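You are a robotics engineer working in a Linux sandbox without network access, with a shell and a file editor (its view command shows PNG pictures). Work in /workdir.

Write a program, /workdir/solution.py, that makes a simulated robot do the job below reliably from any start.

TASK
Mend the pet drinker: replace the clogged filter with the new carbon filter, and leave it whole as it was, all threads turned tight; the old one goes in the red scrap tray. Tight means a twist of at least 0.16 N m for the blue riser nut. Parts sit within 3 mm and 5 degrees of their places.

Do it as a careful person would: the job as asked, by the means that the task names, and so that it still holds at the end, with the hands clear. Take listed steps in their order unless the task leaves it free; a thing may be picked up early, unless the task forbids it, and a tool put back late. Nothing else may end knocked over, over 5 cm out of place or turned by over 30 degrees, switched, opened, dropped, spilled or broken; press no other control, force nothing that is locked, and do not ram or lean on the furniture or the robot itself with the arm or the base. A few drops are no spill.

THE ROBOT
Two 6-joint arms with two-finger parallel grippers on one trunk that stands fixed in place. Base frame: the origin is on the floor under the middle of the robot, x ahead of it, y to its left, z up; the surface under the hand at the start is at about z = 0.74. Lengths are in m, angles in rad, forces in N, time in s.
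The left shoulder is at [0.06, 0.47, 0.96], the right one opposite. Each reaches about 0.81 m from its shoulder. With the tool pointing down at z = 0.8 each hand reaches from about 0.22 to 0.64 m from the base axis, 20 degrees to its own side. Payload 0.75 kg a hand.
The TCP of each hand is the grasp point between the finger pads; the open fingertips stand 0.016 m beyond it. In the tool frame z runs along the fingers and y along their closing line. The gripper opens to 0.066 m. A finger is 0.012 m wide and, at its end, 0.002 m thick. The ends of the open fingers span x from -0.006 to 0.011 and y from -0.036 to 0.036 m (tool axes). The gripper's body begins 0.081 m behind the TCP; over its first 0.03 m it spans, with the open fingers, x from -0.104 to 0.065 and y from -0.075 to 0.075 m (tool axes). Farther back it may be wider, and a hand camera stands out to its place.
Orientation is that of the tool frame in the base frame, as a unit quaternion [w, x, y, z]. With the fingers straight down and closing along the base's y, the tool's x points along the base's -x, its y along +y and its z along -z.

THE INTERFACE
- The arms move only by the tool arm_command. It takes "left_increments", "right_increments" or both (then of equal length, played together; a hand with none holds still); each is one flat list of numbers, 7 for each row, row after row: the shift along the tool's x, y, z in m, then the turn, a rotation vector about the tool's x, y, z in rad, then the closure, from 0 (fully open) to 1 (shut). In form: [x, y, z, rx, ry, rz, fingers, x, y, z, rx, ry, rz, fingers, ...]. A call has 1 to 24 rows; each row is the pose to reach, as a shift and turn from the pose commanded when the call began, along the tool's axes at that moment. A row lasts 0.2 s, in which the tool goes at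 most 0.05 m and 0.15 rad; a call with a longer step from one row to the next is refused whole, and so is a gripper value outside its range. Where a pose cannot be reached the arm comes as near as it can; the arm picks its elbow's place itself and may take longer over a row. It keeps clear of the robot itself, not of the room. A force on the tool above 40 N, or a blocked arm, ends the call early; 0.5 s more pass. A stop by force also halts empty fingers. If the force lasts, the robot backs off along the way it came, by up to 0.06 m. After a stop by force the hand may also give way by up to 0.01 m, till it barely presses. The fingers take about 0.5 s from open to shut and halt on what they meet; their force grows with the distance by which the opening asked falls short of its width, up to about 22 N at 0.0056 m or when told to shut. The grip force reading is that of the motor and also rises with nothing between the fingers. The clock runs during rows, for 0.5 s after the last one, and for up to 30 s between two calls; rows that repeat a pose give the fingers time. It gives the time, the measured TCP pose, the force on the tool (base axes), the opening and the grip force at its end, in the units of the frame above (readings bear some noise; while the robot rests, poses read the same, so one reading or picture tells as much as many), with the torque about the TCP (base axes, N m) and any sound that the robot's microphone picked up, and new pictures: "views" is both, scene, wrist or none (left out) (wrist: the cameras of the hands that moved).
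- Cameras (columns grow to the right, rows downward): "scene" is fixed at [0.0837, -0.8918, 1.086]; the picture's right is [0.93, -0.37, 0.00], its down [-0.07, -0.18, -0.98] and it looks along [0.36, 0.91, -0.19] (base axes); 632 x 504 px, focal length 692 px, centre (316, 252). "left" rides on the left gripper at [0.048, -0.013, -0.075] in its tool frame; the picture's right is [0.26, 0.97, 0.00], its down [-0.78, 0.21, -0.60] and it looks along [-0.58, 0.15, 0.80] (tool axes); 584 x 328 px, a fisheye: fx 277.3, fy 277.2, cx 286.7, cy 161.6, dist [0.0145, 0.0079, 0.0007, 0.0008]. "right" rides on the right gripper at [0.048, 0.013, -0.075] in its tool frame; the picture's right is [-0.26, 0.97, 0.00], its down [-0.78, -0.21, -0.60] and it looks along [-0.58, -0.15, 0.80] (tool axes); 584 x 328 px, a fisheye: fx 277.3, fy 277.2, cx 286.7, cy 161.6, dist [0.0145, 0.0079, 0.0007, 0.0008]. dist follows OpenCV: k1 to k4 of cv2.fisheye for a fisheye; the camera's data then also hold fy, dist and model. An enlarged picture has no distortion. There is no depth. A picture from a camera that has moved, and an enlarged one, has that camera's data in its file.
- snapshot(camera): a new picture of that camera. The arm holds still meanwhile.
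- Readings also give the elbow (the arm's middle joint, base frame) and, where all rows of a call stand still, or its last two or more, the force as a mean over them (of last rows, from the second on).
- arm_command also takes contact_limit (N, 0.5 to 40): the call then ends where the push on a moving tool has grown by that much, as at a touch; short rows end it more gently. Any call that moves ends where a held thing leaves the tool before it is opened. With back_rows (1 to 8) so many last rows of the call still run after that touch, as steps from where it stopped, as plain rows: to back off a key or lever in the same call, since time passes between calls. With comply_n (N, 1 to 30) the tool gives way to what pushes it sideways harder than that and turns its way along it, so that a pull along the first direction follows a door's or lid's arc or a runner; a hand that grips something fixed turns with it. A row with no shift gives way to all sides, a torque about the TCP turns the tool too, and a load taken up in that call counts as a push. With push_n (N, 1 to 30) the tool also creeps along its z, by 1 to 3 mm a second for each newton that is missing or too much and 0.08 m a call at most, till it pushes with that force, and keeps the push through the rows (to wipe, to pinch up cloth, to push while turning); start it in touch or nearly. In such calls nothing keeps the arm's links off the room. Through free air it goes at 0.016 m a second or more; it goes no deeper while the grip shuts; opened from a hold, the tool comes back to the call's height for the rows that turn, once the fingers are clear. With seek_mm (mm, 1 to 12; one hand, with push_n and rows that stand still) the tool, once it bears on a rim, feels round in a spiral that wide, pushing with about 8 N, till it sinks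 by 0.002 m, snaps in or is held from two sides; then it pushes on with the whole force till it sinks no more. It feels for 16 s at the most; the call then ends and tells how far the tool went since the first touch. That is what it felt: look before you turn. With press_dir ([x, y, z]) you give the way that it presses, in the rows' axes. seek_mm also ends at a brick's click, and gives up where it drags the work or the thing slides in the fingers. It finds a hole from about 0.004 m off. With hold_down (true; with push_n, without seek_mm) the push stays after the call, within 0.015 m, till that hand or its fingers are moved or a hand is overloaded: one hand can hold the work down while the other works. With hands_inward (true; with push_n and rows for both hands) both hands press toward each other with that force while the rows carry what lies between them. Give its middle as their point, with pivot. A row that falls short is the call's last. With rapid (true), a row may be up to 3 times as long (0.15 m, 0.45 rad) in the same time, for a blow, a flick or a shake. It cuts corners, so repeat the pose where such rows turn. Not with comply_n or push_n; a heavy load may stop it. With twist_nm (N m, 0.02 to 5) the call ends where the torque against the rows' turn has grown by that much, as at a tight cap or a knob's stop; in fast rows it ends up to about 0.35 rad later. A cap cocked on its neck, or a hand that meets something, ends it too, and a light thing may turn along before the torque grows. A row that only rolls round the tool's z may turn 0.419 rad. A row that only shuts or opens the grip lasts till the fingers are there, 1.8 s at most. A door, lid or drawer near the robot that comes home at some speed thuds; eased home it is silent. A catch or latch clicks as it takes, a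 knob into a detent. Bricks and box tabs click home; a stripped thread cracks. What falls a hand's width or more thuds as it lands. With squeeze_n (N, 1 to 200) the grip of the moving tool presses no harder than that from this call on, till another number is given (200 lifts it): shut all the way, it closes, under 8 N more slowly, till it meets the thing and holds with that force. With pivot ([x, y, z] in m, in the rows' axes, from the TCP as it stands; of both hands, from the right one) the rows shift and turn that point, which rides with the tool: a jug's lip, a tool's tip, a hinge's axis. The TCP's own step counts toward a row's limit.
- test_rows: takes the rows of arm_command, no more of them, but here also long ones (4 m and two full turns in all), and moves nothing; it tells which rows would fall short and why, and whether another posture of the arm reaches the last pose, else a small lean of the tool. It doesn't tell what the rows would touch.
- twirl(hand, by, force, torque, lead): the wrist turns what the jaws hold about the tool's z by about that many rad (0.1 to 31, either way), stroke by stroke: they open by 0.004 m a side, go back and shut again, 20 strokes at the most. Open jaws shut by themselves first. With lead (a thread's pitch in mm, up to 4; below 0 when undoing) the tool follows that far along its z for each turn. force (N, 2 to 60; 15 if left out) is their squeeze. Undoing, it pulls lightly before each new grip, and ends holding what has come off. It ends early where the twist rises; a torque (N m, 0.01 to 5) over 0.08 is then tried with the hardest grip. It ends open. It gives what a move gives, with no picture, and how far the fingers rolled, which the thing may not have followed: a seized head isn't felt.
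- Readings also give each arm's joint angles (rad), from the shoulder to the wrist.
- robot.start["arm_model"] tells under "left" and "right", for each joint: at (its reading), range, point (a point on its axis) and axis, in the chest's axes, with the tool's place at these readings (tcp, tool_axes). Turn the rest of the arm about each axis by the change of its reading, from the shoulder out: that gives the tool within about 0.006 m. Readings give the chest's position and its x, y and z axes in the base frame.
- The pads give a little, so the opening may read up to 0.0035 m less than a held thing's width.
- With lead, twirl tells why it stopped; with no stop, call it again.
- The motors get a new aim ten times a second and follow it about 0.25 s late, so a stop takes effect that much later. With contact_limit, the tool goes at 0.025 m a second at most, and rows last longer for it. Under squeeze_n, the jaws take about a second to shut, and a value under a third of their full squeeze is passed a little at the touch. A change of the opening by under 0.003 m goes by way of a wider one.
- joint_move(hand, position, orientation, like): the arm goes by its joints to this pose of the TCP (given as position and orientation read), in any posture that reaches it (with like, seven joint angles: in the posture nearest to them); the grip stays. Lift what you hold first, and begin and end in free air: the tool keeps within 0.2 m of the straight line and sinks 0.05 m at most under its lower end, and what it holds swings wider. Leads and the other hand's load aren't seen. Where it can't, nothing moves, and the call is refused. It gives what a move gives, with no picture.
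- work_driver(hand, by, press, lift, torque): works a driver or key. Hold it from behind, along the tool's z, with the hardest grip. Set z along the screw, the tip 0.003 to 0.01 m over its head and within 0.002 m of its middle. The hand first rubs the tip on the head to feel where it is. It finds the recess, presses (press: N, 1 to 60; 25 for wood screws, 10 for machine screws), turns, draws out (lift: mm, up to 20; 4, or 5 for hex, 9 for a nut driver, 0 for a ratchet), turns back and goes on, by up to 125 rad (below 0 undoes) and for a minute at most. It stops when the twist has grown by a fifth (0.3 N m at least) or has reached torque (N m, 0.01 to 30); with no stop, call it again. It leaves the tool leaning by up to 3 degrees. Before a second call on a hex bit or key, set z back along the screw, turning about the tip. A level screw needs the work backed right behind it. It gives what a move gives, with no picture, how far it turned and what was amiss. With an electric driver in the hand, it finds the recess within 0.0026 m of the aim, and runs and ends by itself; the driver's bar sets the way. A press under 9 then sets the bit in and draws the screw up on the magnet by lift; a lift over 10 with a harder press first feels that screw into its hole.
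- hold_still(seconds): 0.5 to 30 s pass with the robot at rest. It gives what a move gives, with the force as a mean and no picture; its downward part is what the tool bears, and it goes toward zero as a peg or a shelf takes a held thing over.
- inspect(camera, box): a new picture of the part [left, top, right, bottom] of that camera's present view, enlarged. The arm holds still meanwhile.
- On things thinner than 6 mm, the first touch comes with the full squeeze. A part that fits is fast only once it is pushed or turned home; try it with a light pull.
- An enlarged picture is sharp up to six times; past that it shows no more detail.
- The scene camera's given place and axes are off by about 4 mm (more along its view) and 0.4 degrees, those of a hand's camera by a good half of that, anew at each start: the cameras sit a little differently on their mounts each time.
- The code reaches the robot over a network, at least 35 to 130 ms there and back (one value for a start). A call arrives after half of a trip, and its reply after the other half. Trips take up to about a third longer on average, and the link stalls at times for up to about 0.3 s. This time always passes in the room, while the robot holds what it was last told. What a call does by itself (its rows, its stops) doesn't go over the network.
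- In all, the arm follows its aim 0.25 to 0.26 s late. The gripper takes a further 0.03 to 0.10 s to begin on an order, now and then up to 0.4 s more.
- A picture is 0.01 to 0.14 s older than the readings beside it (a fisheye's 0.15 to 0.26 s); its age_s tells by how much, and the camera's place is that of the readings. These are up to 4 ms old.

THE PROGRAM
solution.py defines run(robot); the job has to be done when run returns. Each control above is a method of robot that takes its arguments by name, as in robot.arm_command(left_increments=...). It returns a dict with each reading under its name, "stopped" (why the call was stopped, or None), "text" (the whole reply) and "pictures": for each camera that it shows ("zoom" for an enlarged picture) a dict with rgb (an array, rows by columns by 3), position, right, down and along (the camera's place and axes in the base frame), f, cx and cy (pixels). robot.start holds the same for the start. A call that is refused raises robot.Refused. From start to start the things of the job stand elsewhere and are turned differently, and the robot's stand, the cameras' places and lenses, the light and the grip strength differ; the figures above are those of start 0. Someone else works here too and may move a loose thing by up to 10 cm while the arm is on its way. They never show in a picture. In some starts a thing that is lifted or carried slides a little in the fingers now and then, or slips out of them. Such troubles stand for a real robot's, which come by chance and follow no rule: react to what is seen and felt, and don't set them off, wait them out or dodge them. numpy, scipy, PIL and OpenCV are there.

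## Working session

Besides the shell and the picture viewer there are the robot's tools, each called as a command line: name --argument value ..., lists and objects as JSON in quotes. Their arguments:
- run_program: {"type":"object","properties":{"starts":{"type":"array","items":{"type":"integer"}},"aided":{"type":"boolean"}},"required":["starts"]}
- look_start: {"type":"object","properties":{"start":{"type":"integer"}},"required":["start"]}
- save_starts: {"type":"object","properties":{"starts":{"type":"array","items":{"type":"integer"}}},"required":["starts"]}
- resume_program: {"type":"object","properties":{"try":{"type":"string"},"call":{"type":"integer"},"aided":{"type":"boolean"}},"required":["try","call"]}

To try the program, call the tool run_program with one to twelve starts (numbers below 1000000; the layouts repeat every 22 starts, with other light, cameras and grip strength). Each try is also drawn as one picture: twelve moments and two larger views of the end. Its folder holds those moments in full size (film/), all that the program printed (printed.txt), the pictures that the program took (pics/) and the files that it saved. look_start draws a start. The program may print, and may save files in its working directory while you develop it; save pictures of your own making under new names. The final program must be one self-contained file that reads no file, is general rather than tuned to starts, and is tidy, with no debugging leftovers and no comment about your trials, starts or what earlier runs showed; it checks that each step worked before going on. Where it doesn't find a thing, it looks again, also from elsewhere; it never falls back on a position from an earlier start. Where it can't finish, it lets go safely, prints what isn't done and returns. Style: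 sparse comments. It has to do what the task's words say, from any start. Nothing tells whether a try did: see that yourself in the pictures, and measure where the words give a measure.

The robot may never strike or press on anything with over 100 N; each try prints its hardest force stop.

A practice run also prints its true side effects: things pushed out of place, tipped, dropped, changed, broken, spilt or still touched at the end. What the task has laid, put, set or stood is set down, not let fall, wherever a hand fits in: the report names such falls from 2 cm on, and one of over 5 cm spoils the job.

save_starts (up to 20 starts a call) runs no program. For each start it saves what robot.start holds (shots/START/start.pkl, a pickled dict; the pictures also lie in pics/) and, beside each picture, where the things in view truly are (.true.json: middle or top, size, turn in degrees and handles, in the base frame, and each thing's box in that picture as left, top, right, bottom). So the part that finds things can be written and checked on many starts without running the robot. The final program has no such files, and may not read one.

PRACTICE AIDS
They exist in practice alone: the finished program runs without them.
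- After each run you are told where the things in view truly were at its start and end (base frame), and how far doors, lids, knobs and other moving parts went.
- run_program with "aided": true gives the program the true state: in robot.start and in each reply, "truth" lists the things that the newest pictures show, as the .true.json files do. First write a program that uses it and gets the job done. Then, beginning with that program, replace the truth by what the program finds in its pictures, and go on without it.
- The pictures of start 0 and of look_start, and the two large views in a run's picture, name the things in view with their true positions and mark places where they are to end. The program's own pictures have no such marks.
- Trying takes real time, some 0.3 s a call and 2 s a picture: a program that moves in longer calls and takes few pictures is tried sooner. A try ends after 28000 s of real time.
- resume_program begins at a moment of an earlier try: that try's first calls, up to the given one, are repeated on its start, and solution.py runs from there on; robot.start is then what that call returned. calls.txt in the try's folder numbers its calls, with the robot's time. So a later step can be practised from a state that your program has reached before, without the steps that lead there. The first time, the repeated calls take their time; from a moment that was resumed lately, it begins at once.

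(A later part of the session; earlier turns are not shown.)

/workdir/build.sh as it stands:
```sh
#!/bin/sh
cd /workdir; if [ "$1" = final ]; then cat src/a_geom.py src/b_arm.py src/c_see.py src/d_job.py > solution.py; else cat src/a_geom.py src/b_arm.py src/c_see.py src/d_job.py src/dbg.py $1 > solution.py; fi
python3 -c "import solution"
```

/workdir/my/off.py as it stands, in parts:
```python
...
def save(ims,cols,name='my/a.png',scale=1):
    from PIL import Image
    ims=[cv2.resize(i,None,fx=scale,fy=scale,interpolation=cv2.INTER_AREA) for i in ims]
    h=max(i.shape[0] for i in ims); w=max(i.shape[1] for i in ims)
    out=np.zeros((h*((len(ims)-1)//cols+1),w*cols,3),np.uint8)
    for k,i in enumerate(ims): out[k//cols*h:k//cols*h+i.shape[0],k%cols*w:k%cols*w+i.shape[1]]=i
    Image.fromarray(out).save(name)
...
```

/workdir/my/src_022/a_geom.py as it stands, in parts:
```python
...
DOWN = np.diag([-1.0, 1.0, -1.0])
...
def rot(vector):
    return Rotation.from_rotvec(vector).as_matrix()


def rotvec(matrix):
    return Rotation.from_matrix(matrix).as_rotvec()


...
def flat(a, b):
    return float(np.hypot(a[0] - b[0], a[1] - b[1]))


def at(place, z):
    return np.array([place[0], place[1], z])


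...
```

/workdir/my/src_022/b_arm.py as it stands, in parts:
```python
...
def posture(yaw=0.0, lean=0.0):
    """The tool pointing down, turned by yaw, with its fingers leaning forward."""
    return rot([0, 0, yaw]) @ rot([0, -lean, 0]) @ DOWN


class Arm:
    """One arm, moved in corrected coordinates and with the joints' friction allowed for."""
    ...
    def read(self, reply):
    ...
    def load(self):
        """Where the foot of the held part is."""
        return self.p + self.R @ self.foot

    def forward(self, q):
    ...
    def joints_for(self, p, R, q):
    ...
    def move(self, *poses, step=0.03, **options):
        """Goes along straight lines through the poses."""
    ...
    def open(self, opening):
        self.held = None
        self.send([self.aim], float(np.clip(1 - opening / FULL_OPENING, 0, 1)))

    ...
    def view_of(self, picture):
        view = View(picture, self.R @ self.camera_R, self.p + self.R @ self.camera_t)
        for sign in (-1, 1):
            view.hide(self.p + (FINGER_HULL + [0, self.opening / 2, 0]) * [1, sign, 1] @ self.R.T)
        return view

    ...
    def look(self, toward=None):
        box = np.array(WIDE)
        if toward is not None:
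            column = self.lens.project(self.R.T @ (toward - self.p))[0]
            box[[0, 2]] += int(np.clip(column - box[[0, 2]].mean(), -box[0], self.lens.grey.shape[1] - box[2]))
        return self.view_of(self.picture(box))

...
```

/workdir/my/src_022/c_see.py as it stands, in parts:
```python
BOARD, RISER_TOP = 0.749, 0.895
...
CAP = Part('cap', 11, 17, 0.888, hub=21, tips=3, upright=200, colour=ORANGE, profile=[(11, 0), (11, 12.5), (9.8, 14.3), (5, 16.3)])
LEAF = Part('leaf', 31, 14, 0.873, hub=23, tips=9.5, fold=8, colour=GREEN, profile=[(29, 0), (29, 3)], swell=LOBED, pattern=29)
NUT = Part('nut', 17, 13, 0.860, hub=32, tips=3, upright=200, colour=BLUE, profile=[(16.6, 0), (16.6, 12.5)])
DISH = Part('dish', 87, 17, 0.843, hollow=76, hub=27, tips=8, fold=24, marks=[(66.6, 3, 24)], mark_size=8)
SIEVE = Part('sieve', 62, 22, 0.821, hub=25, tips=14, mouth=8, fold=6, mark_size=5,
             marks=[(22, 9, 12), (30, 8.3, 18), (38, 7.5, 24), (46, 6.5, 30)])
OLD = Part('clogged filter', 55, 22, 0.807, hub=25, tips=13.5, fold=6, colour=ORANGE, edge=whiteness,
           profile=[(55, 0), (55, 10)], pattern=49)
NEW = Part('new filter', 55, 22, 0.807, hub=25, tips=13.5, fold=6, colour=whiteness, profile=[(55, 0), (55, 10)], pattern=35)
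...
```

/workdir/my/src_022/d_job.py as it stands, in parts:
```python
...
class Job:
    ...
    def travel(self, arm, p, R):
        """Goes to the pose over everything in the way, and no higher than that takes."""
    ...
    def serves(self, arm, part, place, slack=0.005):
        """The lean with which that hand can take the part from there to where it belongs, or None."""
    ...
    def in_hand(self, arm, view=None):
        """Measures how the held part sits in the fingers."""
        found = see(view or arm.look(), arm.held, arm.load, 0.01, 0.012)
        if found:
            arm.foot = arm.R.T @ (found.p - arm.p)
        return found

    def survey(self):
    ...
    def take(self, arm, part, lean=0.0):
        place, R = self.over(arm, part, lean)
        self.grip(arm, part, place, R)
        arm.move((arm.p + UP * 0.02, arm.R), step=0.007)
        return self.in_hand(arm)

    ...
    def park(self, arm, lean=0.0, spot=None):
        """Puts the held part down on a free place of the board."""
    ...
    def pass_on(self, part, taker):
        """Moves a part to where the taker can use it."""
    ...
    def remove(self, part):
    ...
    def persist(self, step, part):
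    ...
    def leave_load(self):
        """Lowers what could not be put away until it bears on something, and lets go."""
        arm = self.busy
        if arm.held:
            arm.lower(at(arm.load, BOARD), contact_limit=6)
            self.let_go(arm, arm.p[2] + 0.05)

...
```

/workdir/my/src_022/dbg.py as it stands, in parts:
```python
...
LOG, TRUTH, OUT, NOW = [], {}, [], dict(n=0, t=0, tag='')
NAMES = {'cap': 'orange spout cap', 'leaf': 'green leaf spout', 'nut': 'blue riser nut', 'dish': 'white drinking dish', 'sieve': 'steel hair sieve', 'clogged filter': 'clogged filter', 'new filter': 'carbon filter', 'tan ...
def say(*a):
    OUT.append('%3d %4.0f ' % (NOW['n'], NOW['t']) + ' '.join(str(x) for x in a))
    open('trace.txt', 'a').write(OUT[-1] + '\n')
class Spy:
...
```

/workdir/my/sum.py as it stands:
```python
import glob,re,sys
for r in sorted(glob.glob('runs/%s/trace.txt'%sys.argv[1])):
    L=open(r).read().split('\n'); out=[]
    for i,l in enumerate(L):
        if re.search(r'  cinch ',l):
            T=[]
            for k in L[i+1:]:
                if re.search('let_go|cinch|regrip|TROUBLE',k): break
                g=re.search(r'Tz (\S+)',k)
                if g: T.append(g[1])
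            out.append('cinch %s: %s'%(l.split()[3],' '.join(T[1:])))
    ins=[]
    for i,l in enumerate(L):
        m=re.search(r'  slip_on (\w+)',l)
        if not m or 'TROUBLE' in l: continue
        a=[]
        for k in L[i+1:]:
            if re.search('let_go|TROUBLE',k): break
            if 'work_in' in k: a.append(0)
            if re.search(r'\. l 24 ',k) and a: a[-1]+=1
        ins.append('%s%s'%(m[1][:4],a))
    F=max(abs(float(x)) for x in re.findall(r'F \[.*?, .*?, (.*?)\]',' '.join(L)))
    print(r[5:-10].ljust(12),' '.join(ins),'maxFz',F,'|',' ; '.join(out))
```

```bash
cd /workdir && grep -B26 -A3 'TROUBLE in slip_on the cap sticks' runs/022_start233/trace.txt | cut -c1-170; echo; grep -v '      \. ' runs/022_start227/trace.txt | grep -B12 -A32 'TROUBLE in over' | cut -c1-150 | head -70
```

```text
446  845     see cap [423.5 484.2 749. ] (array([ 0.6,  0.2, -1.1]), array([-0.,  0.]), 'yaw -5.2 sup 1.00') None 0.2s
446  845   grip left cap [0.424, 0.484, 0.748] 
447  847       . l 5 [423.7 485.9 774.6] j7 0.02 op 40.9 F [1.7, -0.3, 0.7] Tz 0.03
448  849       . l 3 [423.6 485.6 767.7] j7 0.03 op 40.9 F [-1.2, 1.3, 0.7] Tz 0.0
449  850       . l 2 [422.3 485.3 766.8] j7 0.03 op 40.9 F [-2.0, 0.1, 0.5] Tz 0.02
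450  851       . l 2 [424.3 484.5 765.8] j7 0.03 op 40.9 F [0.4, 1.0, 0.5] Tz 0.03
451  852       . l 2 [425.2 484.  766.6] j7 0.02 op 40.9 F [-1.0, -0.5, -2.4] Tz 0.04
452  853       . l 2 [425.3 483.9 766.9] j7 0.02 op 40.9 F [-1.1, 0.0, -1.7] Tz -0.04
453  854       . l 1 [425.4 483.7 767.1] j7 0.02 op 21.1 F [0.8, 0.7, -0.8] Tz 0.0
454  855       . l 4 [425.  483.7 786.3] j7 0.01 op 21.1 F [-0.3, 0.2, -2.5] Tz -0.02
455  855     see cap [423.7 484.4 767.1] (array([ 0.7, -0.6,  1. ]), array([ 0., -0.]), 'yaw -22.0 sup 1.00') None 0.2s
455  855   slip_on cap 
456  860       . l 19 [530.9 156.3 919.8] j7 0.59 op 21.1 F [-6.2, 4.5, -1.6] Tz -0.06
457  860     see cap [530.2 156.7 901.6] (array([ 0. , -0.1, -0.3]), array([ 0., -0.]), 'yaw -21.0 sup 1.00') None 0.2s
457  860     see dish [531.5 155.5 843. ] (array([ 0.1, -0.2,  0.1]), array([0.2, 0.2]), 'yaw 11.6 sup 1.00') None 0.1s
457  860   work_in 0.895 [0.0, 0.0]
458  866       . l 24 [533.7 155.5 915.3] j7 0.60 op 21.1 F [-2.2, 1.7, 0.2] Tz -0.06
459  871       . l 24 [532.9 153.8 911.3] j7 0.61 op 21.1 F [-0.9, 0.6, -1.3] Tz 0.02
460  877       . l 24 [532.3 155.  907.2] j7 0.61 op 21.1 F [4.6, -2.3, 3.7] Tz -0.01
460  877   press_cap
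461  878       . l 3 [533.  154.8 911. ] j7 0.61 op 21.1 F [-3.3, 1.9, -0.9] Tz -0.04
462  879       . l 3 [533.1 154.6 913.4] j7 0.61 op 21.1 F [-5.2, 2.9, -0.2] Tz -0.01
463  881       . l 4 [535.2 153.7 912.8] j7 0.62 op 21.1 F [4.3, -3.0, 4.5] Tz -0.06
464  882       . l 5 [536.6 152.7 912.8] j7 0.63 op 21.1 F [3.6, -2.7, 7.3] Tz -0.02
465  884       . l 5 [538.3 151.9 912.9] j7 0.63 op 21.1 F [3.8, -3.5, 8.8] Tz -0.04
466  886       . l 6 [540.9 150.5 912.9] j7 0.64 op 21.1 F [2.9, -2.6, 9.6] Tz -0.03
466  886   TROUBLE in slip_on the cap sticks on the riser
466  886 TROUBLE in fit the cap sticks on the riser
466  886 free_hand
466  886   draw_off

203  367     see new filter [ 313.  -103.7  749. ] (array([ 0.4,  0.4, -1. ]), array([0.1, 1.8]), 'yaw -29.7 sup 1.00') None 0.3s
203  367   grip left new filter [0.313, -0.103, 0.748] 
212  377     see new filter [ 312.6 -100.4  760.4] (array([ 0. , -0.3,  4. ]), array([0.3, 1. ]), 'yaw -31.2 sup 1.00') None 0.3s
212  377   park left 0.175 [0.288, -0.037, 0.749]
212  377   set_down left [0.288, -0.037, 0.749] 
214  379     see new filter [288.3 -37.3 787.8] (array([-0. , -0. , -0.1]), array([-0. ,  2.1]), 'yaw -34.5 sup 1.00') None 0.3s
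218  385   let_go left 0.818
222  389     see new filter [289.  -40.7 749. ] (array([ 0.5, -0.6, -0.2]), array([0.4, 2. ]), 'yaw -28.0 sup 1.00') None 0.3s
222  389   over_tank
224  393     see tank [430.2  52.1 749. ] (array([-0.2,  0.2,  0.4]), array([-0.,  0.]), 'yaw -13.9 sup 0.97') None 0.2s
224  393   over left new filter 0.0
226  397     see new filter [289.5 -41.3 749. ] (array([ 30.3, -31.1,  -0.1]), array([1.2, 1.3]), 'yaw -25.9 sup 0.90') None 0.5s
226  397   TROUBLE in over the new filter has to be reached in another way
226  397 TROUBLE in fit the new filter has to be reached in another way
226  397 free_hand
228  400 fit new filter
228  400   pass_on new filter left
228  400   over left new filter 0.175
230  404     see new filter [319.8 -72.4 749. ] (array([ 27.2, -34.8,   0.5]), array([ 2.5, -0.4]), 'yaw -27.6 sup 0.91') None 0.4s
230  404   TROUBLE in over the new filter has to be reached in another way
230  404   TROUBLE in pass_on the new filter has to be reached in another way
230  404 TROUBLE in fit the new filter has to be reached in another way
230  404 free_hand
232  407 fit new filter
232  407   pass_on new filter left
232  407   over left new filter 0.297
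234  410     see new filter [ 346.9 -107.2  749. ] (array([-3.1,  1.4, -0. ]), array([0.2, 1.6]), 'yaw -27.5 sup 0.99') None 0.2s
234  410   grip left new filter [0.344, -0.106, 0.749] 
242  418     see new filter [ 342.3 -105.3  763.9] (array([-1.3,  0.4,  0.4]), array([0.2, 1.8]), 'yaw -34.7 sup 1.00') None 0.3s
242  418   park left 0.297 [0.288, -0.037, 0.749]
242  418   set_down left [0.288, -0.037, 0.749] 
244  421     see new filter [288.4 -36.8 789.5] (array([0., 0., 0.]), array([0.1, 1.7]), 'yaw -34.8 sup 0.91') None 0.3s
247  426   let_go left 0.82
251  429     see new filter [288.4 -39.7 749. ] (array([ 0.2, -0.9,  0.6]), array([0.8, 2. ]), 'yaw 20.6 sup 1.00') None 0.3s
251  429   over_tank
253  434     see tank [430.1  52.3 749. ] (array([ 0.2, -0. ,  0.3]), array([-0.,  0.]), 'yaw -14.7 sup 0.97') None 0.3s
253  434   over left new filter 0.0
255  438     see new filter [288.7 -40.5 749. ] (array([ 6.1,  3.5, -2.7]), array([-0.2,  1.4]), 'yaw -30.0 sup 1.00') None 0.6s
255  438   grip left new filter [0.295, -0.037, 0.746] 
260  444     see new filter [293.9 -35.1 761.2] (array([-0.8, -0.3,  1.3]), array([-0.3,  1. ]), 'yaw 28.0 sup 1.00') None 0.3s
260  444   slip_on new filter 
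262  448     see new filter [430.3  54.5 908.6] (array([-0. ,  0. ,  0.3]), array([0.1, 1.8]), 'yaw -23.4 sup 0.63') None 0.7s
264  451   work_in 0.895 [0.0, 0.0]
268  463   let_go left 0.935
271  468   over_tank
273  470     see tank [430.3  52.3 749. ] (array([ 0.1, -0.1,  0.3]), array([-0.,  0.]), 'yaw -13.1 sup 0.97') None 0.3s
273  470     see new filter [430.5  52.2 810. ] (array([ 0.7, -0.1, -3.6]), array([-0.3,  0.3]), 'yaw -19.3 sup 1.00') None 0.2s
273  470 fit sieve
273  470   over left sieve 0.0
275  474     see sieve [302.4 242.  749. ] (array([-0.2, -0.2,  1.7]), array([1.1, 0.9]), 'yaw 34.1 sup 1.00') None 0.3s
275  474   grip left sieve [0.302, 0.242, 0.751] 
281  481     see sieve [301.3 242.6 771. ] (array([-0.5,  1. , -0.1]), array([1.7, 1. ]), 'yaw 33.2 sup 0.96') None 0.2s
```

```bash
cd /workdir && python3 my/sum.py '022_*' | cut -c1-200; cat > my/moved.py <<'E'
import pickle,glob,numpy as np,sys
for r in sorted(glob.glob('runs/01[3-8]*/log.pkl')+glob.glob('runs/021*/log.pkl')):
    seq={}
    for e in pickle.load(open(r,'rb')):
        for a in e['asks']:
            if a['truth'] and a['found'] and a['spread']>=.04 and np.hypot(*(a['found']['p']-a['near'])[:2])>.03 and e['tag'][:6]!='survey' and a['spread']<.19:
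                print(r,e['n'],e['tag'],a['part'],np.round((a['found']['p']-a['near'])*1e3),a['truth']['centre'])
            if a['truth'] and a['part'] in('new filter','tray') and e['tag'][:6] in('survey','scrap '):
                c=np.array(a['truth']['centre'])
                if a['part'] in seq and np.linalg.norm(c-seq[a['part']])>.01: print('JUMP',r,e['n'],a['part'],seq[a['part']],c)
                seq[a['part']]=c
E
python3 my/moved.py
```

```text
022_start221 new[2] siev[2] dish[2] nut[2] leaf[2] cap[2] maxFz 12.6 | cinch 0.34: 0.19 0.29 0.4
022_start224 new[1] siev[] maxFz 13.1 | 
022_start225 new[1] siev[2] dish[] dish[2] nut[1] leaf[2] cap[2] maxFz 12.4 | cinch 0.33: 0.21 0.28 0.33 0.42
022_start226 new[2] siev[1] dish[2] nut[1] leaf[1] cap[2] maxFz 12.1 | cinch 0.32: 0.22 0.27 0.43
022_start227 new[1] siev[1] dish[2] nut[2] leaf[2] cap[1] maxFz 16.4 | cinch 0.33: 0.35 0.38
022_start228 new[2] siev[2] dish[1] nut[2] leaf[2] cap[3] maxFz 15.5 | cinch 0.325: 0.23 0.34 0.35
022_start230 new[1] siev[1] dish[1] nut[4] leaf[2] cap[1] maxFz 15.9 | cinch 0.34: 0.3 0.3 0.38
022_start231 new[3] siev[2] dish[2] nut[] nut[1] leaf[1] cap[2] maxFz 15.0 | cinch 0.34: 0.21 0.3 0.39
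022_start232 new[2] siev[2] dish[3] nut[1] leaf[2] cap[3] maxFz 13.8 | cinch 0.335: 0.28 0.34 0.4
022_start233 new[1] siev[2] dish[2] nut[] nut[3] leaf[2] cap[3] cap[2] maxFz 12.0 | cinch 0.325: 0.2 0.24 0.23 0.36
022_start234 new[2] siev[1] dish[1] nut[2] leaf[2] cap[2] maxFz 10.7 | cinch 0.335: 0.22 0.28 0.32 0.37
022_start238 new[2] siev[1] dish[2] nut[2] leaf[2] cap[1] maxFz 15.1 | cinch 0.33: 0.24 0.34 0.43
JUMP runs/015_start13/log.pkl 13 new filter [0.384 0.005 0.76 ] [ 0.417 -0.066  0.76 ]
runs/015_start20/log.pkl 215 fit sieve sieve [-10. -57.   2.] [0.298, 0.177, 0.76]
runs/018_start10/log.pkl 245 fit sieve sieve [12. 42. -1.] [0.363, 0.342, 0.76]
runs/018_start12/log.pkl 215 fit new filter new filter [ 34. -67.   1.] [0.322, -0.099, 0.76]
```

```bash
cd /workdir && ls runs/022_start233 | head -30; sed -n '455,468p' runs/022_start233/calls.txt | cut -c1-260; for s in 233 ; do grep -A14 'press_cap' runs/022_start$s/trace.txt | cut -c1-170 | tail -22; done; for r in runs/02[12]_*; do echo $r $(grep -B1 -A7 'press_cap' $r/trace.txt | grep '  \. l' | head -6| sed -E 's/.*\[ *([0-9.]+) +([0-9.-]+) +([0-9.]+) *\].*F \[.*, (.*)\].*/\3(\4)/' | tr '\n' ' '); done
```

```text
calls.txt
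film
film.png
log.pkl
pics
printed.txt
solution.py
state_138_remove_dish.pkl
state_159_remove_sieve.pkl
state_175_remove_clogged.pkl
state_18_remove_cap.pkl
state_192_fit_new.pkl
state_218_scrap_clogged.pkl
state_262_fit_sieve.pkl
state_286_fit_dish.pkl
state_311_fit_nut.pkl
state_38_remove_leaf.pkl
state_423_fit_leaf.pkl
state_444_fit_cap.pkl
state_499_scrap_clogged.pkl
state_58_remove_nut.pkl
trace.txt
455 855.2 s inspect
456 860.0 s arm_command
457 860.1 s inspect
458 865.9 s arm_command
459 871.3 s arm_command
460 876.8 s arm_command
461 878.1 s arm_command
462 879.3 s arm_command
463 880.8 s arm_command
464 882.4 s arm_command
465 884.0 s arm_command
466 885.9 s arm_command
467 888.0 s arm_command
468 889.8 s arm_command
466  886 free_hand
466  886   draw_off
467  888       . l 5 [532.7 155.2 920.2] j7 0.65 op 21.1 F [7.4, -4.3, 0.7] Tz -0.03
468  890       . l 3 [532.3 155.8 925.9] j7 0.65 op 21.1 F [-1.8, 1.1, -1.1] Tz -0.05
468  890   park left 0.0
468  890   set_down left [0.423, 0.485, 0.749] 
--
491  937   press_cap
492  938       . l 3 [530.  155.7 907.7] j7 0.61 op 20.7 F [5.6, -4.5, 1.6] Tz -0.02
493  940       . l 3 [530.5 155.5 907.5] j7 0.62 op 20.7 F [5.5, -4.3, 5.2] Tz -0.04
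494  941       . l 4 [531.  155.6 907.4] j7 0.62 op 20.7 F [1.8, -2.2, 9.5] Tz -0.02
495  943    !! None heard: snap
495  943       . l 5 [530.2 155.8 906.3] j7 0.62 op 20.7 F [-6.3, 2.9, 11.0] Tz -0.03
495  943   let_go left 0.935
496  944       . l 1 [529.9 155.9 906.4] j7 0.62 op 35.1 F [-1.4, 1.2, -0.9] Tz 0.0
497  946       . l 3 [530.  157.4 934.2] j7 0.62 op 35.1 F [-5.3, 4.4, -1.2] Tz 0.02
498  948       . l 1 [529.3 158.1 934.3] j7 0.62 op 65.9 F [-1.8, 1.1, -0.7] Tz 0.0
498  948   over_tank
499  948     see dish [531.9 155.4 843. ] (array([-0.2,  0.3,  0.1]), array([-0. ,  0.1]), 'yaw 12.2 sup 1.00') None 0.1s
499  948     see cap [531.7 155.7 891. ] (array([-0.6,  0.5, -3.4]), array([-0., -0.]), 'yaw -12.9 sup 1.00') None 0.1s
499  948 scrap clogged filter
499  948   over_tray  0.07
runs/021_start110 909.4(6.1) 909.3(7.6) 909.2(8.2) 908.5(10.7) 905.(1.4) 936.8(-2.0)
runs/021_start113 906.2(7.4) 905.5(7.3) 905.4(12.1) 899.8(1.3) 931.1(-1.9) 932.4(-0.9)
runs/021_start119 906.3(7.3) 906.3(5.8) 906.2(9.7) 906.1(10.0) 905.4(13.4) 898.7(0.5)
runs/021_start126 907.3(2.1) 907.2(5.4) 906.9(9.3) 906.(13.8) 906.1(-0.1) 932.3(-1.3)
runs/021_start127 907.3(3.4) 905.9(9.7) 906.(9.8) 905.6(7.6) 905.5(13.9) 896.1(4.1)
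runs/021_start129 908.7(-0.9) 907.5(-1.3) 906.2(4.4) 906.2(6.1) 906.2(8.6) 905.2(10.7)
runs/021_start135 907.(0.2) 905.9(1.7) 905.6(5.6) 905.6(8.1) 904.3(14.5) 897.6(1.0)
runs/021_start141 909.5(0.5) 907.9(3.4) 907.7(7.7) 906.4(12.9) 897.4(1.1) 930.9(-2.0)
runs/021_start147 906.5(2.6) 905.7(7.7) 905.(5.8) 904.7(14.2) 896.5(1.1) 931.5(-1.2)
runs/021_start151 907.8(-0.2) 908.(-1.5) 907.3(9.5) 906.4(11.7) 906.4(-1.3) 934.(-0.8)
runs/021_start152 908.1(0.6) 906.(5.7) 905.8(9.0) 905.(13.8) 898.9(1.4) 934.3(-1.0)
runs/021_start156 905.7(7.5) 905.7(6.7) 905.6(9.1) 904.9(11.2) 897.(0.7) 931.6(-1.9)
runs/022_start221 908.5(5.6) 908.1(9.6) 907.3(10.3) 904.(1.9) 932.3(-2.4) 935.(-0.5)
runs/022_start224
runs/022_start225 907.8(2.7) 907.7(4.5) 907.6(8.2) 906.4(10.6) 906.4(0.5) 932.6(-2.4)
runs/022_start226 907.9(2.5) 907.2(8.1) 907.2(7.8) 906.5(11.3) 899.9(0.7) 933.2(-1.9)
runs/022_start227 907.4(6.1) 907.(10.1) 906.3(11.3) 899.2(0.4) 929.8(-2.1) 932.6(-0.4)
runs/022_start228 907.2(4.1) 907.1(6.8) 907.(6.9) 906.8(9.7) 905.7(15.5) 906.1(1.1)
runs/022_start230 911.(1.2) 909.2(5.6) 909.(8.0) 907.9(9.7) 907.7(15.9) 898.(0.9)
runs/022_start231 907.(4.6) 906.7(9.5) 905.9(9.9) 905.8(15.0) 898.3(0.8) 932.6(-2.4)
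runs/022_start232 903.3(7.3) 903.6(2.1) 903.3(8.2) 902.6(11.0) 895.4(0.7) 931.8(-1.3)
runs/022_start233 907.2(3.7) 911.(-0.9) 913.4(-0.2) 912.8(4.5) 912.8(7.3) 912.9(8.8)
runs/022_start234 908.3(5.7) 907.9(8.2) 907.2(10.7) 900.3(0.9) 933.1(-2.0) 934.(-1.6)
runs/022_start238 908.9(-0.2) 906.7(3.9) 906.5(7.1) 906.1(10.0) 905.6(13.7) 895.9(1.5)
```

```bash
cd /workdir && cat my/mock.py | head -90; python3 - <<'E'
import pickle,glob
s=pickle.load(open(sorted(glob.glob('shots/*/start.pkl'))[0],'rb'))
import numpy as np
np.set_printoptions(precision=3,suppress=True)
for k,v in s['arm_model']['left'].items(): print(k,np.array(v) if not isinstance(v,str) else v)
E
python3 - <<'E'
from PIL import Image
import glob
fs=['020_start0/drop1_cap','020_start0/drop3_leaf','020_start0/drop7_sieve','020_start17/drop5_leaf','020_start2/drop6_sieve','020_start2/drop2_leaf','020_start8/drop1_cap','020_start9/drop7_dish']
ims=[Image.open('/workdir/runs/%s_scene.jpg'%f) for f in fs]
out=Image.new('RGB',(4*400,2*300))
for k,i in enumerate(ims): out.paste(i.crop((190,110,510,350)).resize((400,300)),(k%4*400,k//4*300))
out.save('/workdir/my/a.png')
E
```

```text
import pickle,json,sys,time,traceback
for f in ('a_geom','b_arm','c_see','d_job'): exec(compile(open('/workdir/src/%s.py'%f).read(),f,'exec'))
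np.set_printoptions(precision=3,suppress=True,linewidth=200)
NAMES = {CAP: 'orange spout cap', LEAF: 'green leaf spout', NUT: 'blue riser nut', DISH: 'white drinking dish', SIEVE: 'steel hair sieve', OLD: 'clogged filter', NEW: 'carbon filter', TANK: 'pet drinker tank', TRAY: 'red scrap tray'}
class Mock:
    class Refused(Exception): pass
    def __init__(s,n):
        s.start=pickle.load(open('/workdir/shots/%d/start.pkl'%n,'rb')); s.start['text']=''
        T={}
        for c in('scene','left','right'):
            for t in json.load(open('/workdir/shots/%d/pics/000_%s.true.json'%(n,c)))['things']: T[t['name']]=t
        tank=np.array(T['pet drinker tank']['centre'][:2]); s.pos={}
        for p in (CAP,LEAF,NUT,DISH,SIEVE,OLD): s.pos[p]=at(tank,p.seat)
        s.pos[TANK]=at(tank,BOARD); s.pos[NEW]=at(T['carbon filter']['centre'],BOARD); s.pos[TRAY]=at(T['red scrap tray']['centre'],BOARD)
        s.k={a:Arm(s,a) for a in('left','right')}; s.aim={a:s.k[a].q.copy() for a in s.k}; s.q={a:s.k[a].q.copy() for a in s.k}
        s.op={a:.066 for a in s.k}; s.held={a:None for a in s.k}; s.t=0; s.n=0; s.pics=0; s.notes=[]; s.log=[]; s.tag=''
        s.turns=0.
    def reply(s,stopped=None):
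        r=dict(stopped=stopped,text=s.text,time=s.t); s.n+=1; s.text=''
        for a,k in s.k.items():
            p,R,_=k.forward(s.q[a]); q=np.zeros(7); q[JOINTS]=s.q[a]
            r.update({a+'_joint angles':q,a+'_position':p,a+'_orientation':np.roll(Rotation.from_matrix(R).as_quat(),1),a+'_opening':s.op[a],a+'_ft_force':[0,0,s.f.get(a,0)],a+'_ft_torque':[0,0,s.tz]})
        return r
    f={}; tz=0; text=''
    def note(s,x):
        if x not in s.notes: s.notes.append(x)
    def arm_command(s,**kw):
        a='left' if 'left_increments' in kw else 'right'; k=s.k[a]; rows=np.reshape(kw[a+'_increments'],(-1,7))
        assert 1<=len(rows)<=24
        p0,R0,_=k.forward(s.aim[a]); lp,lR=p0,R0; stopped=None; s.f={}; s.tz=0
        for r in rows:
            p,R=p0+R0@r[:3],R0@rot(r[3:6]); rv=rotvec(lR.T@R)
            assert np.linalg.norm(p-lp)<=.0501,('step',np.linalg.norm(p-lp))
            assert np.linalg.norm(rv)<=.1501 or (np.hypot(*rv[:2])<1e-6 and abs(rv[2])<.419),('turn',rv)
            assert 0<=r[6]<=1
            lp,lR=p,R; s.aim[a]=k.joints_for(p,R,s.aim[a]); j7=s.q[a][5]
            s.q[a]=np.clip(s.q[a],s.aim[a]-PLAY,s.aim[a]+PLAY); s.t+=.2
            p1,R1,_=k.forward(s.q[a])
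            if np.linalg.norm(k.forward(s.aim[a])[0]-p)>.003: s.note('short %s %s'%(a,s.tag))
            want=(1-r[6])*.066; h=s.held[a]
            if h and want>h[0].hub+.002:
                part=h[0]; P=s.pos[part]
                if flat(P,s.pos[TANK])<.006: s.pos[part]=at(s.pos[TANK],part.seat if part is not NUT else NUT.seat+np.clip(s.turns*LEAD,0,THREAD))
                else:
                    if P[2]-BOARD>.008: s.note('drop %s %.3f'%(part.name,P[2]-BOARD))
                    s.pos[part]=at(P,TRAY_FLOOR if flat(P,s.pos[TRAY])<.03 else BOARD)
                s.held[a]=h=None
            if not h and want<.01:
                c=[(abs(P[2]+part.tips-(p1+R1[:,2]*TIP)[2]),i,part) for i,(part,P) in enumerate(s.pos.items()) if part.hub and flat(P,p1)<.008]
                if c and min(c)[0]<.006: part=min(c)[2]; s.held[a]=h=(part,R1.T@(s.pos[part]-p1))
            s.op[a]=h[0].hub if h else want
            if h:
                s.pos[h[0]]=p1+R1@h[1]
                floor=(h[0].seat+(s.turns*LEAD if h[0] is NUT else 0)) if flat(p1,s.pos[TANK])<.02 else TRAY_FLOOR if flat(p1,s.pos[TRAY])<.03 else BOARD
                s.f={a:max(0,floor-s.pos[h[0]][2])*3000}
                if h[0] is CAP and s.f[a]>8: s.text='heard: snap'
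                if h[0] is NUT and flat(p1,s.pos[TANK])<.01:
                    s.turns=min(s.turns+s.q[a][5]-j7,THREAD/LEAD)
                    if s.turns<0:
                        s.turns=0; s.tz=.5
                        if 'twist_nm' in kw: stopped='twist'; break
            pts=hand_points(s.op[a])@R1.T+p1
            for part,P in s.pos.items():
                if h and part is h[0]: continue
                top=P[2]+(part.height if part is TANK or part is TRAY else part.tips-.002)
                d=np.linalg.norm(pts[:,:2]-P[:2],axis=1)
                hit=(d<part.radius)&(pts[:,2]<top)&(d>(.068 if part is TRAY else .02))
                if hit.any() and flat(p1,P)>.02: s.note('hand hits %s in %s'%(part.name,s.tag))
                if h and flat(P,s.pos[h[0]])>.012 and flat(P,s.pos[h[0]])<part.radius+h[0].radius and s.pos[h[0]][2]<P[2]+part.height: s.note('%s hits %s in %s'%(h[0].name,part.name,s.tag))
            o='left' if a=='right' else 'right'; d=flat(p1,s.k[o].forward(s.q[o])[0])
            if d<.2: s.note('hands close in %s'%s.tag)
        s.t+=.7
        return s.reply(stopped)
    def hold_still(s,seconds):
        s.t+=seconds; return s.reply()
    def inspect(s,camera,box):
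        s.pics+=1; s.t+=.3; s.n+=1; z=2.
        b=np.array(box); L=s.k[camera].lens; ang=lambda u,c: np.tan((u-c)/277.)
        f=584/(ang(b[2],L.c[0])-ang(b[0],L.c[0]))
        return dict(text='',pictures=dict(zoom=dict(rgb=np.zeros((380,584,3),np.uint8),right=[1,0,0],down=[0,1,0],along=[0,0,1],position=[0,0,0],f=f,cx=-ang(b[0],L.c[0])*f,cy=-ang(b[1],L.c[1])*f)))
def see(view,part,near,spread=.015,rise=.012):
    P=M.pos[part]; uv=view.project(P+circle(part.radius*.8,0,16))
    vis=(uv>0).all(1)&(uv<view.grey.shape[::-1]).all(1)
    if flat(P,near)<spread+.005 and abs(P[2]-near[2])<rise and vis.mean()>.5: return Sighting(np.r_[P,0,0,0],1)
    M.note('miss %s in %s'%(part.name,M.tag))
Arm.find_mount=lambda s:setattr(s,'mounted',True)
_p=Job.persist
def persist(s,step,part):
    M.tag=step.__name__+' '+part.name; _p(s,step,part); M.log.append('%s%s %d'%(part.name[:4],np.round((M.pos[part]-M.pos[TANK])[:2]*1e3).astype(int).tolist(),M.t))
Job.persist=persist
at [1.059 0.329 0.    1.092 0.001 1.742 1.055]
range [[-3.054  3.054]
 [-1.815  1.222]
 [ 0.     0.   ]
 [ 0.035  3.107]
 [-3.054  3.054]
 [-1.833  2.199]
 [-3.054  3.054]]
point [[ 0.06   0.47  -0.048]
 [ 0.06   0.47   0.   ]
 [ 0.06   0.47   0.   ]
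 [ 0.135  0.336  0.265]
 [ 0.232  0.164  0.294]
 [ 0.28   0.078  0.309]
 [ 0.279  0.08   0.205]]
axis [[ 0.     0.    -1.   ]
 [ 0.872  0.489  0.   ]
 [ 0.     0.     0.   ]
 [ 0.872  0.489  0.   ]
 [-0.484  0.862 -0.149]
 [ 0.872  0.489 -0.001]
 [ 0.011 -0.018  1.   ]]
slides [False False False False False False False]
tcp [0.278 0.081 0.11 ]
tool_axes [[-1.     0.003  0.011]
 [ 0.004  1.     0.018]
 [-0.011  0.018 -1.   ]]
```

View /workdir/my/a.png

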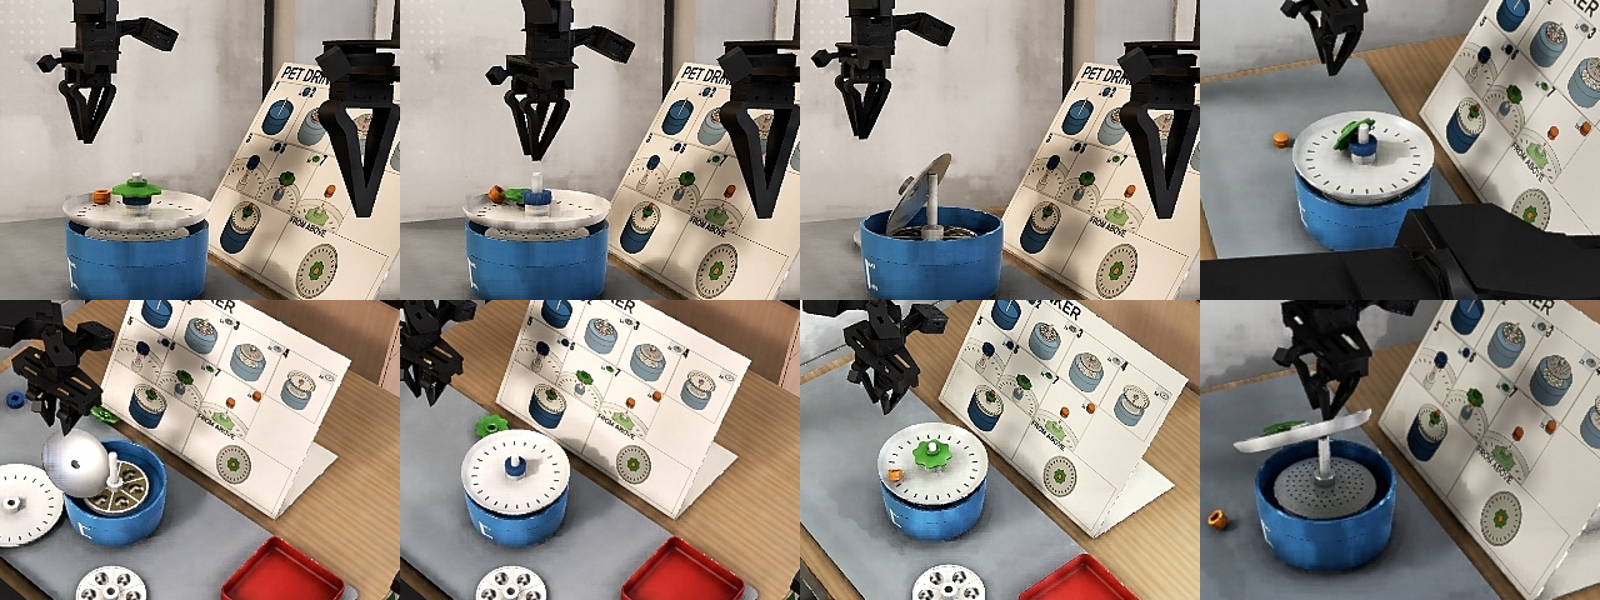

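```bash
cd /workdir && cat > my/x5.py <<'E'
def run(robot):
    robot = Spy(robot)
    job = DROP['job'] = Job(robot); arm = job.left; seed = int(robot.start['left_position'][0] * 1e4); rng = DROP['rng'] = np.random.default_rng(seed)
    DATA = []
    class Bad(Trouble): pass
    def carry(part):
        if part in job.stack: return job.remove(part)
        if job.serves(arm, part, job.loose[part]) is None:
            on, DROP['on'] = DROP['on'], None
            job.pass_on(part, arm); DROP['on'] = on
        if DROP['on']:
            job.take(arm, part)
            job.travel(arm, at(job.tank, RISER_TOP - part.mouth + .012) - DOWN @ arm.foot, DOWN)
            job.park(arm)
    def shots(part):
        views = []
        arm.move((at(arm.p, 1.0), arm.R), closure=0)
        for d in (-0.08, 0.14), (-0.02, 0.06), (-0.13, -0.03), (-0.2, 0.1):
            arm.move((at(job.tank + d, 1.0), posture()))
            v = arm.view_of(robot.snapshot(camera='left')['pictures']['left']); z = arm.look(toward=at(job.tank, .8))
            views.append([{k: x for k, x in w.__dict__.items() if k not in ('grey', 'smooth')} for w in (v, z)])
        robot.snapshot(camera='scene')
        DATA.append(dict(part=part.name, n=NOW['n'], views=views, truth=dict(TRUTH), tank=job.tank.copy(), loose={p.name: v for p, v in job.loose.items() if p is not part}, stack=[p.name for p in job.stack if p is not part]))
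        pickle.dump(DATA, open('data.pkl', 'wb'))
    _locate = Job.locate
    def locate(self, part):
        T = DROP.pop('truth', None)
        if T and (T.get('tilt', 0) > 12 or T['centre'][2] < .73 or flat(T['centre'], job.tank) < .08 and part.radius > .04 and flat(T['centre'], job.tank) > .012):
            shots(part); raise Bad(T)
        _locate(self, part)
    Job.locate = locate
    def present(part):
        M = np.array([0.3, 0.0, 1.03]); other = job.right
        job.take(arm, part)
        arm.move((at(arm.p, 1.03), arm.R)); arm.move((M + [0, .1, 0], posture(-1.0)))
        R = rot([-np.pi / 2, 0, 0]) @ posture(-np.pi / 2)
        arm.move((M + [0, .03, 0], R)); say('giver q', arm.q, arm.p * 1e3, np.degrees(rotvec(arm.R @ R.T)))
        job.in_hand(arm)
        other.move((M + [0.03, -.25, 0], posture(1.0)))
        S = rot([np.pi / 2, 0, 0]) @ posture(np.pi / 2) @ rot([0, 0, np.pi / 2])
        for gap in .09, .05:
            other.move((arm.load + [0, -gap, 0], S)); say('taker q', other.q, other.p * 1e3, np.degrees(rotvec(other.R @ S.T)))
            v = other.look(); robot.snapshot(camera='scene')
            DATA.append(dict(part=part.name, present=dict(load=arm.load, R=arm.R, view={k: x for k, x in v.__dict__.items() if k not in ('grey', 'smooth')}), truth=dict(TRUTH)))
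        other.move((other.p + [0, -.1, 0], S)); other.move((M + [0.03, -.25, 0], posture(1.0))); other.move((np.array([.42, -.45, .97]), posture()))
        arm.move((M + [0, .1, 0], posture(-1.0))); arm.move((M + [0, .15, 0], posture()))
        job.park(arm)
    try:
        job.survey()
        small = seed % 3 == 0
        for part, n in (CAP, 4 * small), (LEAF, 4 * small), (NUT, 0), (DISH, 2 * small), (SIEVE, 3), (OLD, 3), (NEW, 3):
            if not n:
                job.persist(job.remove, part)
                if part is LEAF and seed % 2: job.persist(present, part)
            bad = None
            for k in range(n):
                DROP['on'] = (0.01, 0.08 + part.radius)
                try:
                    job.persist(carry, part); say('RECOVERED', part.name)
                except Trouble as e:
                    say('LOST', part.name, e); job.loose.pop(part, None); job.stack = [p for p in job.stack if p is not part]
                    if arm.held: job.leave_load()
                    bad = TRUTH[NAMES[part.name]]
                    if bad['centre'][2] < .8: job.loose[part] = at(bad['centre'], BOARD + .02)
                    break
            DROP['on'] = None
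            if bad and part.radius > .04 and flat(bad['centre'], job.tank) < .11: break
    except Exception: say(traceback.format_exc()); print(traceback.format_exc()[-300:])
    pickle.dump(DATA, open('data.pkl', 'wb'))
    print(' | '.join(l[9:22] for l in OUT if l[9:].startswith('LOST')))
E
cat > my/t4.py <<'E'
exec(open('/workdir/my/off.py').read())
class R_: start=pickle.load(open('/workdir/shots/0/start.pkl','rb'))
R_.start['text']=''
def walk(arm,poses):
    q=arm.q.copy(); p0,R0,_=arm.forward(q); worst=0; jump=0
    for p1,R1 in poses:
        turn=rotvec(R1@R0.T); n=int(max(np.linalg.norm(p1-p0)/.03,np.linalg.norm(turn)/.12))+1
        for k in np.arange(1,n+1)/n:
            q1=arm.joints_for(p0+(p1-p0)*k,rot(turn*k)@R0,q); jump=max(jump,np.abs(q1-q).max()); q=q1
            p,R,_=arm.forward(q); worst=max(worst,np.linalg.norm(p-p0-(p1-p0)*k),.1*np.linalg.norm(rotvec(R@(rot(turn*k)@R0).T)))
        p0,R0=p1,R1; print('  ',q,'%.4f %.2f'%(worst,jump))
M=np.array([.3,0,1.03])
L,Rr=Arm(R_,'left'),Arm(R_,'right')
R=rot([-np.pi/2,0,0])@posture(-np.pi/2); print(R)
walk(L,[(M+[0,.1,0],posture(-1.)),(M+[0,.03,0],R),(M+[0,.1,0],posture(-1.))])
for s in (0,1,-1):
    S=rot([np.pi/2,0,0])@posture(np.pi/2)@rot([0,0,s*np.pi/2]); print(S)
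    walk(Rr,[(M+[.03,-.25,0],posture(1.)),(M+[0,-.09,0],S),(M+[0,0,0],S),(M+[0,-.15,0],S),(M+[.03,-.25,0],posture(1.))])
E
python3 my/t4.py
```

```text
[[-0.  1.  0.]
 [ 0.  0. -1.]
 [-1. -0. -0.]]
   [ 1.    0.28  1.29  0.    1.57 -0.01] 0.0000 0.12
   [ 0.79  0.22  2.12  2.18  1.04 -2.51] 0.0000 0.35
   [ 1.    0.28  1.29  0.    1.57 -0.01] 0.0000 0.35
[[-0. -1.  0.]
 [-0.  0.  1.]
 [-1.  0. -0.]]
   [ 0.68 -0.03  1.71 -0.    1.46 -0.32] 0.0000 0.14
   [ 0.64  0.12  2.27  2.07  1.15 -2.51] 0.0000 0.25
   [ 0.84  0.28  2.03  2.22  0.98 -2.51] 0.0000 0.25
   [ 0.46  0.04  2.39  1.93  1.27 -2.48] 0.0000 0.25
   [ 0.68 -0.03  1.71 -0.    1.46 -0.32] 0.0000 0.25
[[-1.  0.  0.]
 [ 0.  0.  1.]
 [ 0.  1. -0.]]
   [ 0.68 -0.03  1.71 -0.    1.46 -0.32] 0.0000 0.14
   [ 0.64  0.13  2.27  2.07  1.15 -0.93] 0.0000 0.17
   [ 0.84  0.28  2.03  2.22  0.99 -0.94] 0.0000 0.17
   [ 0.46  0.04  2.39  1.93  1.27 -0.91] 0.0000 0.17
   [ 0.68 -0.03  1.71 -0.    1.46 -0.32] 0.0000 0.17
[[ 1. -0.  0.]
 [-0. -0.  1.]
 [-0. -1. -0.]]
   [ 0.68 -0.03  1.71 -0.    1.46 -0.32] 0.0000 0.14
   [ 0.73 -0.07  2.07  1.3   0.71 -3.02] 0.0550 0.69
   [ 0.89  0.15  1.83  1.34  0.61 -3.02] 0.0550 0.69
   [ 0.59 -0.21  2.21  1.27  0.8  -3.02] 0.0578 0.69
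   [ 0.68 -0.03  1.71 -0.    1.46 -0.32] 0.0578 0.69
```

```bash
cd /workdir && python3 - <<'E'
s=open('my/t4.py').read()
s=s[:s.index('R=rot([-np.pi/2')]+'''
for arm,sg in (L,1),(Rr,-1):
  for yaw in (0,sg*np.pi/2):
    R=rot([-sg*np.pi/2,0,0])@posture(yaw); print(arm.side,R.round(1).tolist())
    walk(arm,[(M+[.03,sg*.2,0],posture()),(M+[0,sg*.09,0],R),(M+[0,0,0],R),(M+[0,sg*.12,0],R),(M+[.03,sg*.2,0],posture())])
'''
open('my/t4.py','w').write(s)
s=open('my/x5.py').read()
a=s.index("        arm.move((at(arm.p, 1.03), arm.R)); arm.move((M + [0, .1, 0]"); b=s.index("        job.park(arm)\n    try:")
s=s[:a]+'''        arm.move((at(arm.p, 1.03), arm.R), (M + [0.03, .2, 0], posture()))
        R = rot([-np.pi / 2, 0, 0]) @ DOWN
        arm.move((M + [0, .03, 0], R)); say('giver q', arm.q, arm.p * 1e3, np.degrees(rotvec(arm.R @ R.T)))
        other.move((M + [0.03, -.25, 0], posture()))
        S = rot([np.pi / 2, 0, 0]) @ posture(-np.pi / 2)
        for gap in .09, .05:
            other.move((arm.load + [0, -gap, 0], S)); say('taker q', other.q, other.p * 1e3, np.degrees(rotvec(other.R @ S.T)))
            v = other.look(); robot.snapshot(camera='scene')
            DATA.append(dict(part=part.name, present=dict(load=arm.load, R=arm.R, view={k: x for k, x in v.__dict__.items() if k not in ('grey', 'smooth')}), truth=dict(TRUTH)))
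        other.move((other.p + [0, -.08, 0], S)); other.move((M + [0.03, -.25, 0], posture())); other.move((np.array([.42, -.45, .97]), posture()))
        arm.move((M + [0.03, .2, 0], posture()))
'''+s[b:]
s=s.replace("if part is LEAF and seed % 2: job.persist(present, part)","if part is (LEAF if seed % 2 else CAP): job.persist(present, part)")
open('my/x5.py','w').write(s)
E
python3 my/t4.py; cat my/drop.py my/x5.py > my/x5all.py; ./build.sh my/x5all.py; python3 - <<'E'
import pickle,glob
for n in range(22):
    try: s=pickle.load(open('/workdir/shots/%d/start.pkl'%n,'rb')); seed=int(s['left_position'][0]*1e4); print(n,seed%3==0,seed%2,end=' | ')
    except Exception as e: pass
E
```

```text
left [[-1.0, 0.0, 0.0], [0.0, 0.0, -1.0], [0.0, -1.0, -0.0]]
   [0.79 0.08 1.57 0.   1.49 0.78] 0.0000 0.13
   [ 0.64  0.13  2.27  2.07  1.15 -0.93] 0.0000 0.20
   [ 0.84  0.28  2.03  2.22  0.99 -0.94] 0.0000 0.20
   [ 0.56  0.08  2.33  2.01  1.21 -0.93] 0.0000 0.20
   [0.79 0.08 1.57 0.   1.49 0.78] 0.0000 0.20
left [[-0.0, -1.0, 0.0], [-0.0, 0.0, -1.0], [1.0, -0.0, -0.0]]
   [0.79 0.08 1.57 0.   1.49 0.78] 0.0000 0.13
   [0.64 0.13 2.27 2.08 1.15 0.64] 0.0000 0.16
   [0.84 0.28 2.03 2.22 0.99 0.63] 0.0000 0.16
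   [0.56 0.08 2.33 2.01 1.21 0.64] 0.0000 0.16
   [0.79 0.08 1.57 0.   1.49 0.78] 0.0000 0.16
right [[-1.0, 0.0, 0.0], [0.0, 0.0, 1.0], [0.0, 1.0, -0.0]]
   [0.79 0.08 1.57 0.   1.49 0.78] 0.0000 0.13
   [ 0.64  0.13  2.27  2.07  1.15 -0.93] 0.0000 0.20
   [ 0.84  0.28  2.03  2.22  0.99 -0.94] 0.0000 0.20
   [ 0.56  0.08  2.33  2.01  1.21 -0.93] 0.0000 0.20
   [0.79 0.08 1.57 0.   1.49 0.78] 0.0000 0.20
right [[-0.0, 1.0, 0.0], [0.0, 0.0, 1.0], [1.0, 0.0, -0.0]]
   [0.79 0.08 1.57 0.   1.49 0.78] 0.0000 0.13
   [0.64 0.13 2.27 2.08 1.15 0.64] 0.0000 0.16
   [0.84 0.28 2.03 2.22 0.99 0.63] 0.0000 0.16
   [0.56 0.08 2.33 2.01 1.21 0.64] 0.0000 0.16
   [0.79 0.08 1.57 0.   1.49 0.78] 0.0000 0.16
0 False 0 | 1 True 1 | 2 False 1 | 3 False 1 | 4 False 0 | 5 False 0 | 6 False 1 | 7 False 0 | 8 True 1 | 9 False 1 | 10 True 0 | 11 True 1 | 12 True 1 | 13 True 1 | 14 True 0 | 15 True 1 | 16 False 1 | 17 False 1 | 18 True 1 | 19 True 0 | 20 False 0 | 21 False 1 | 
```

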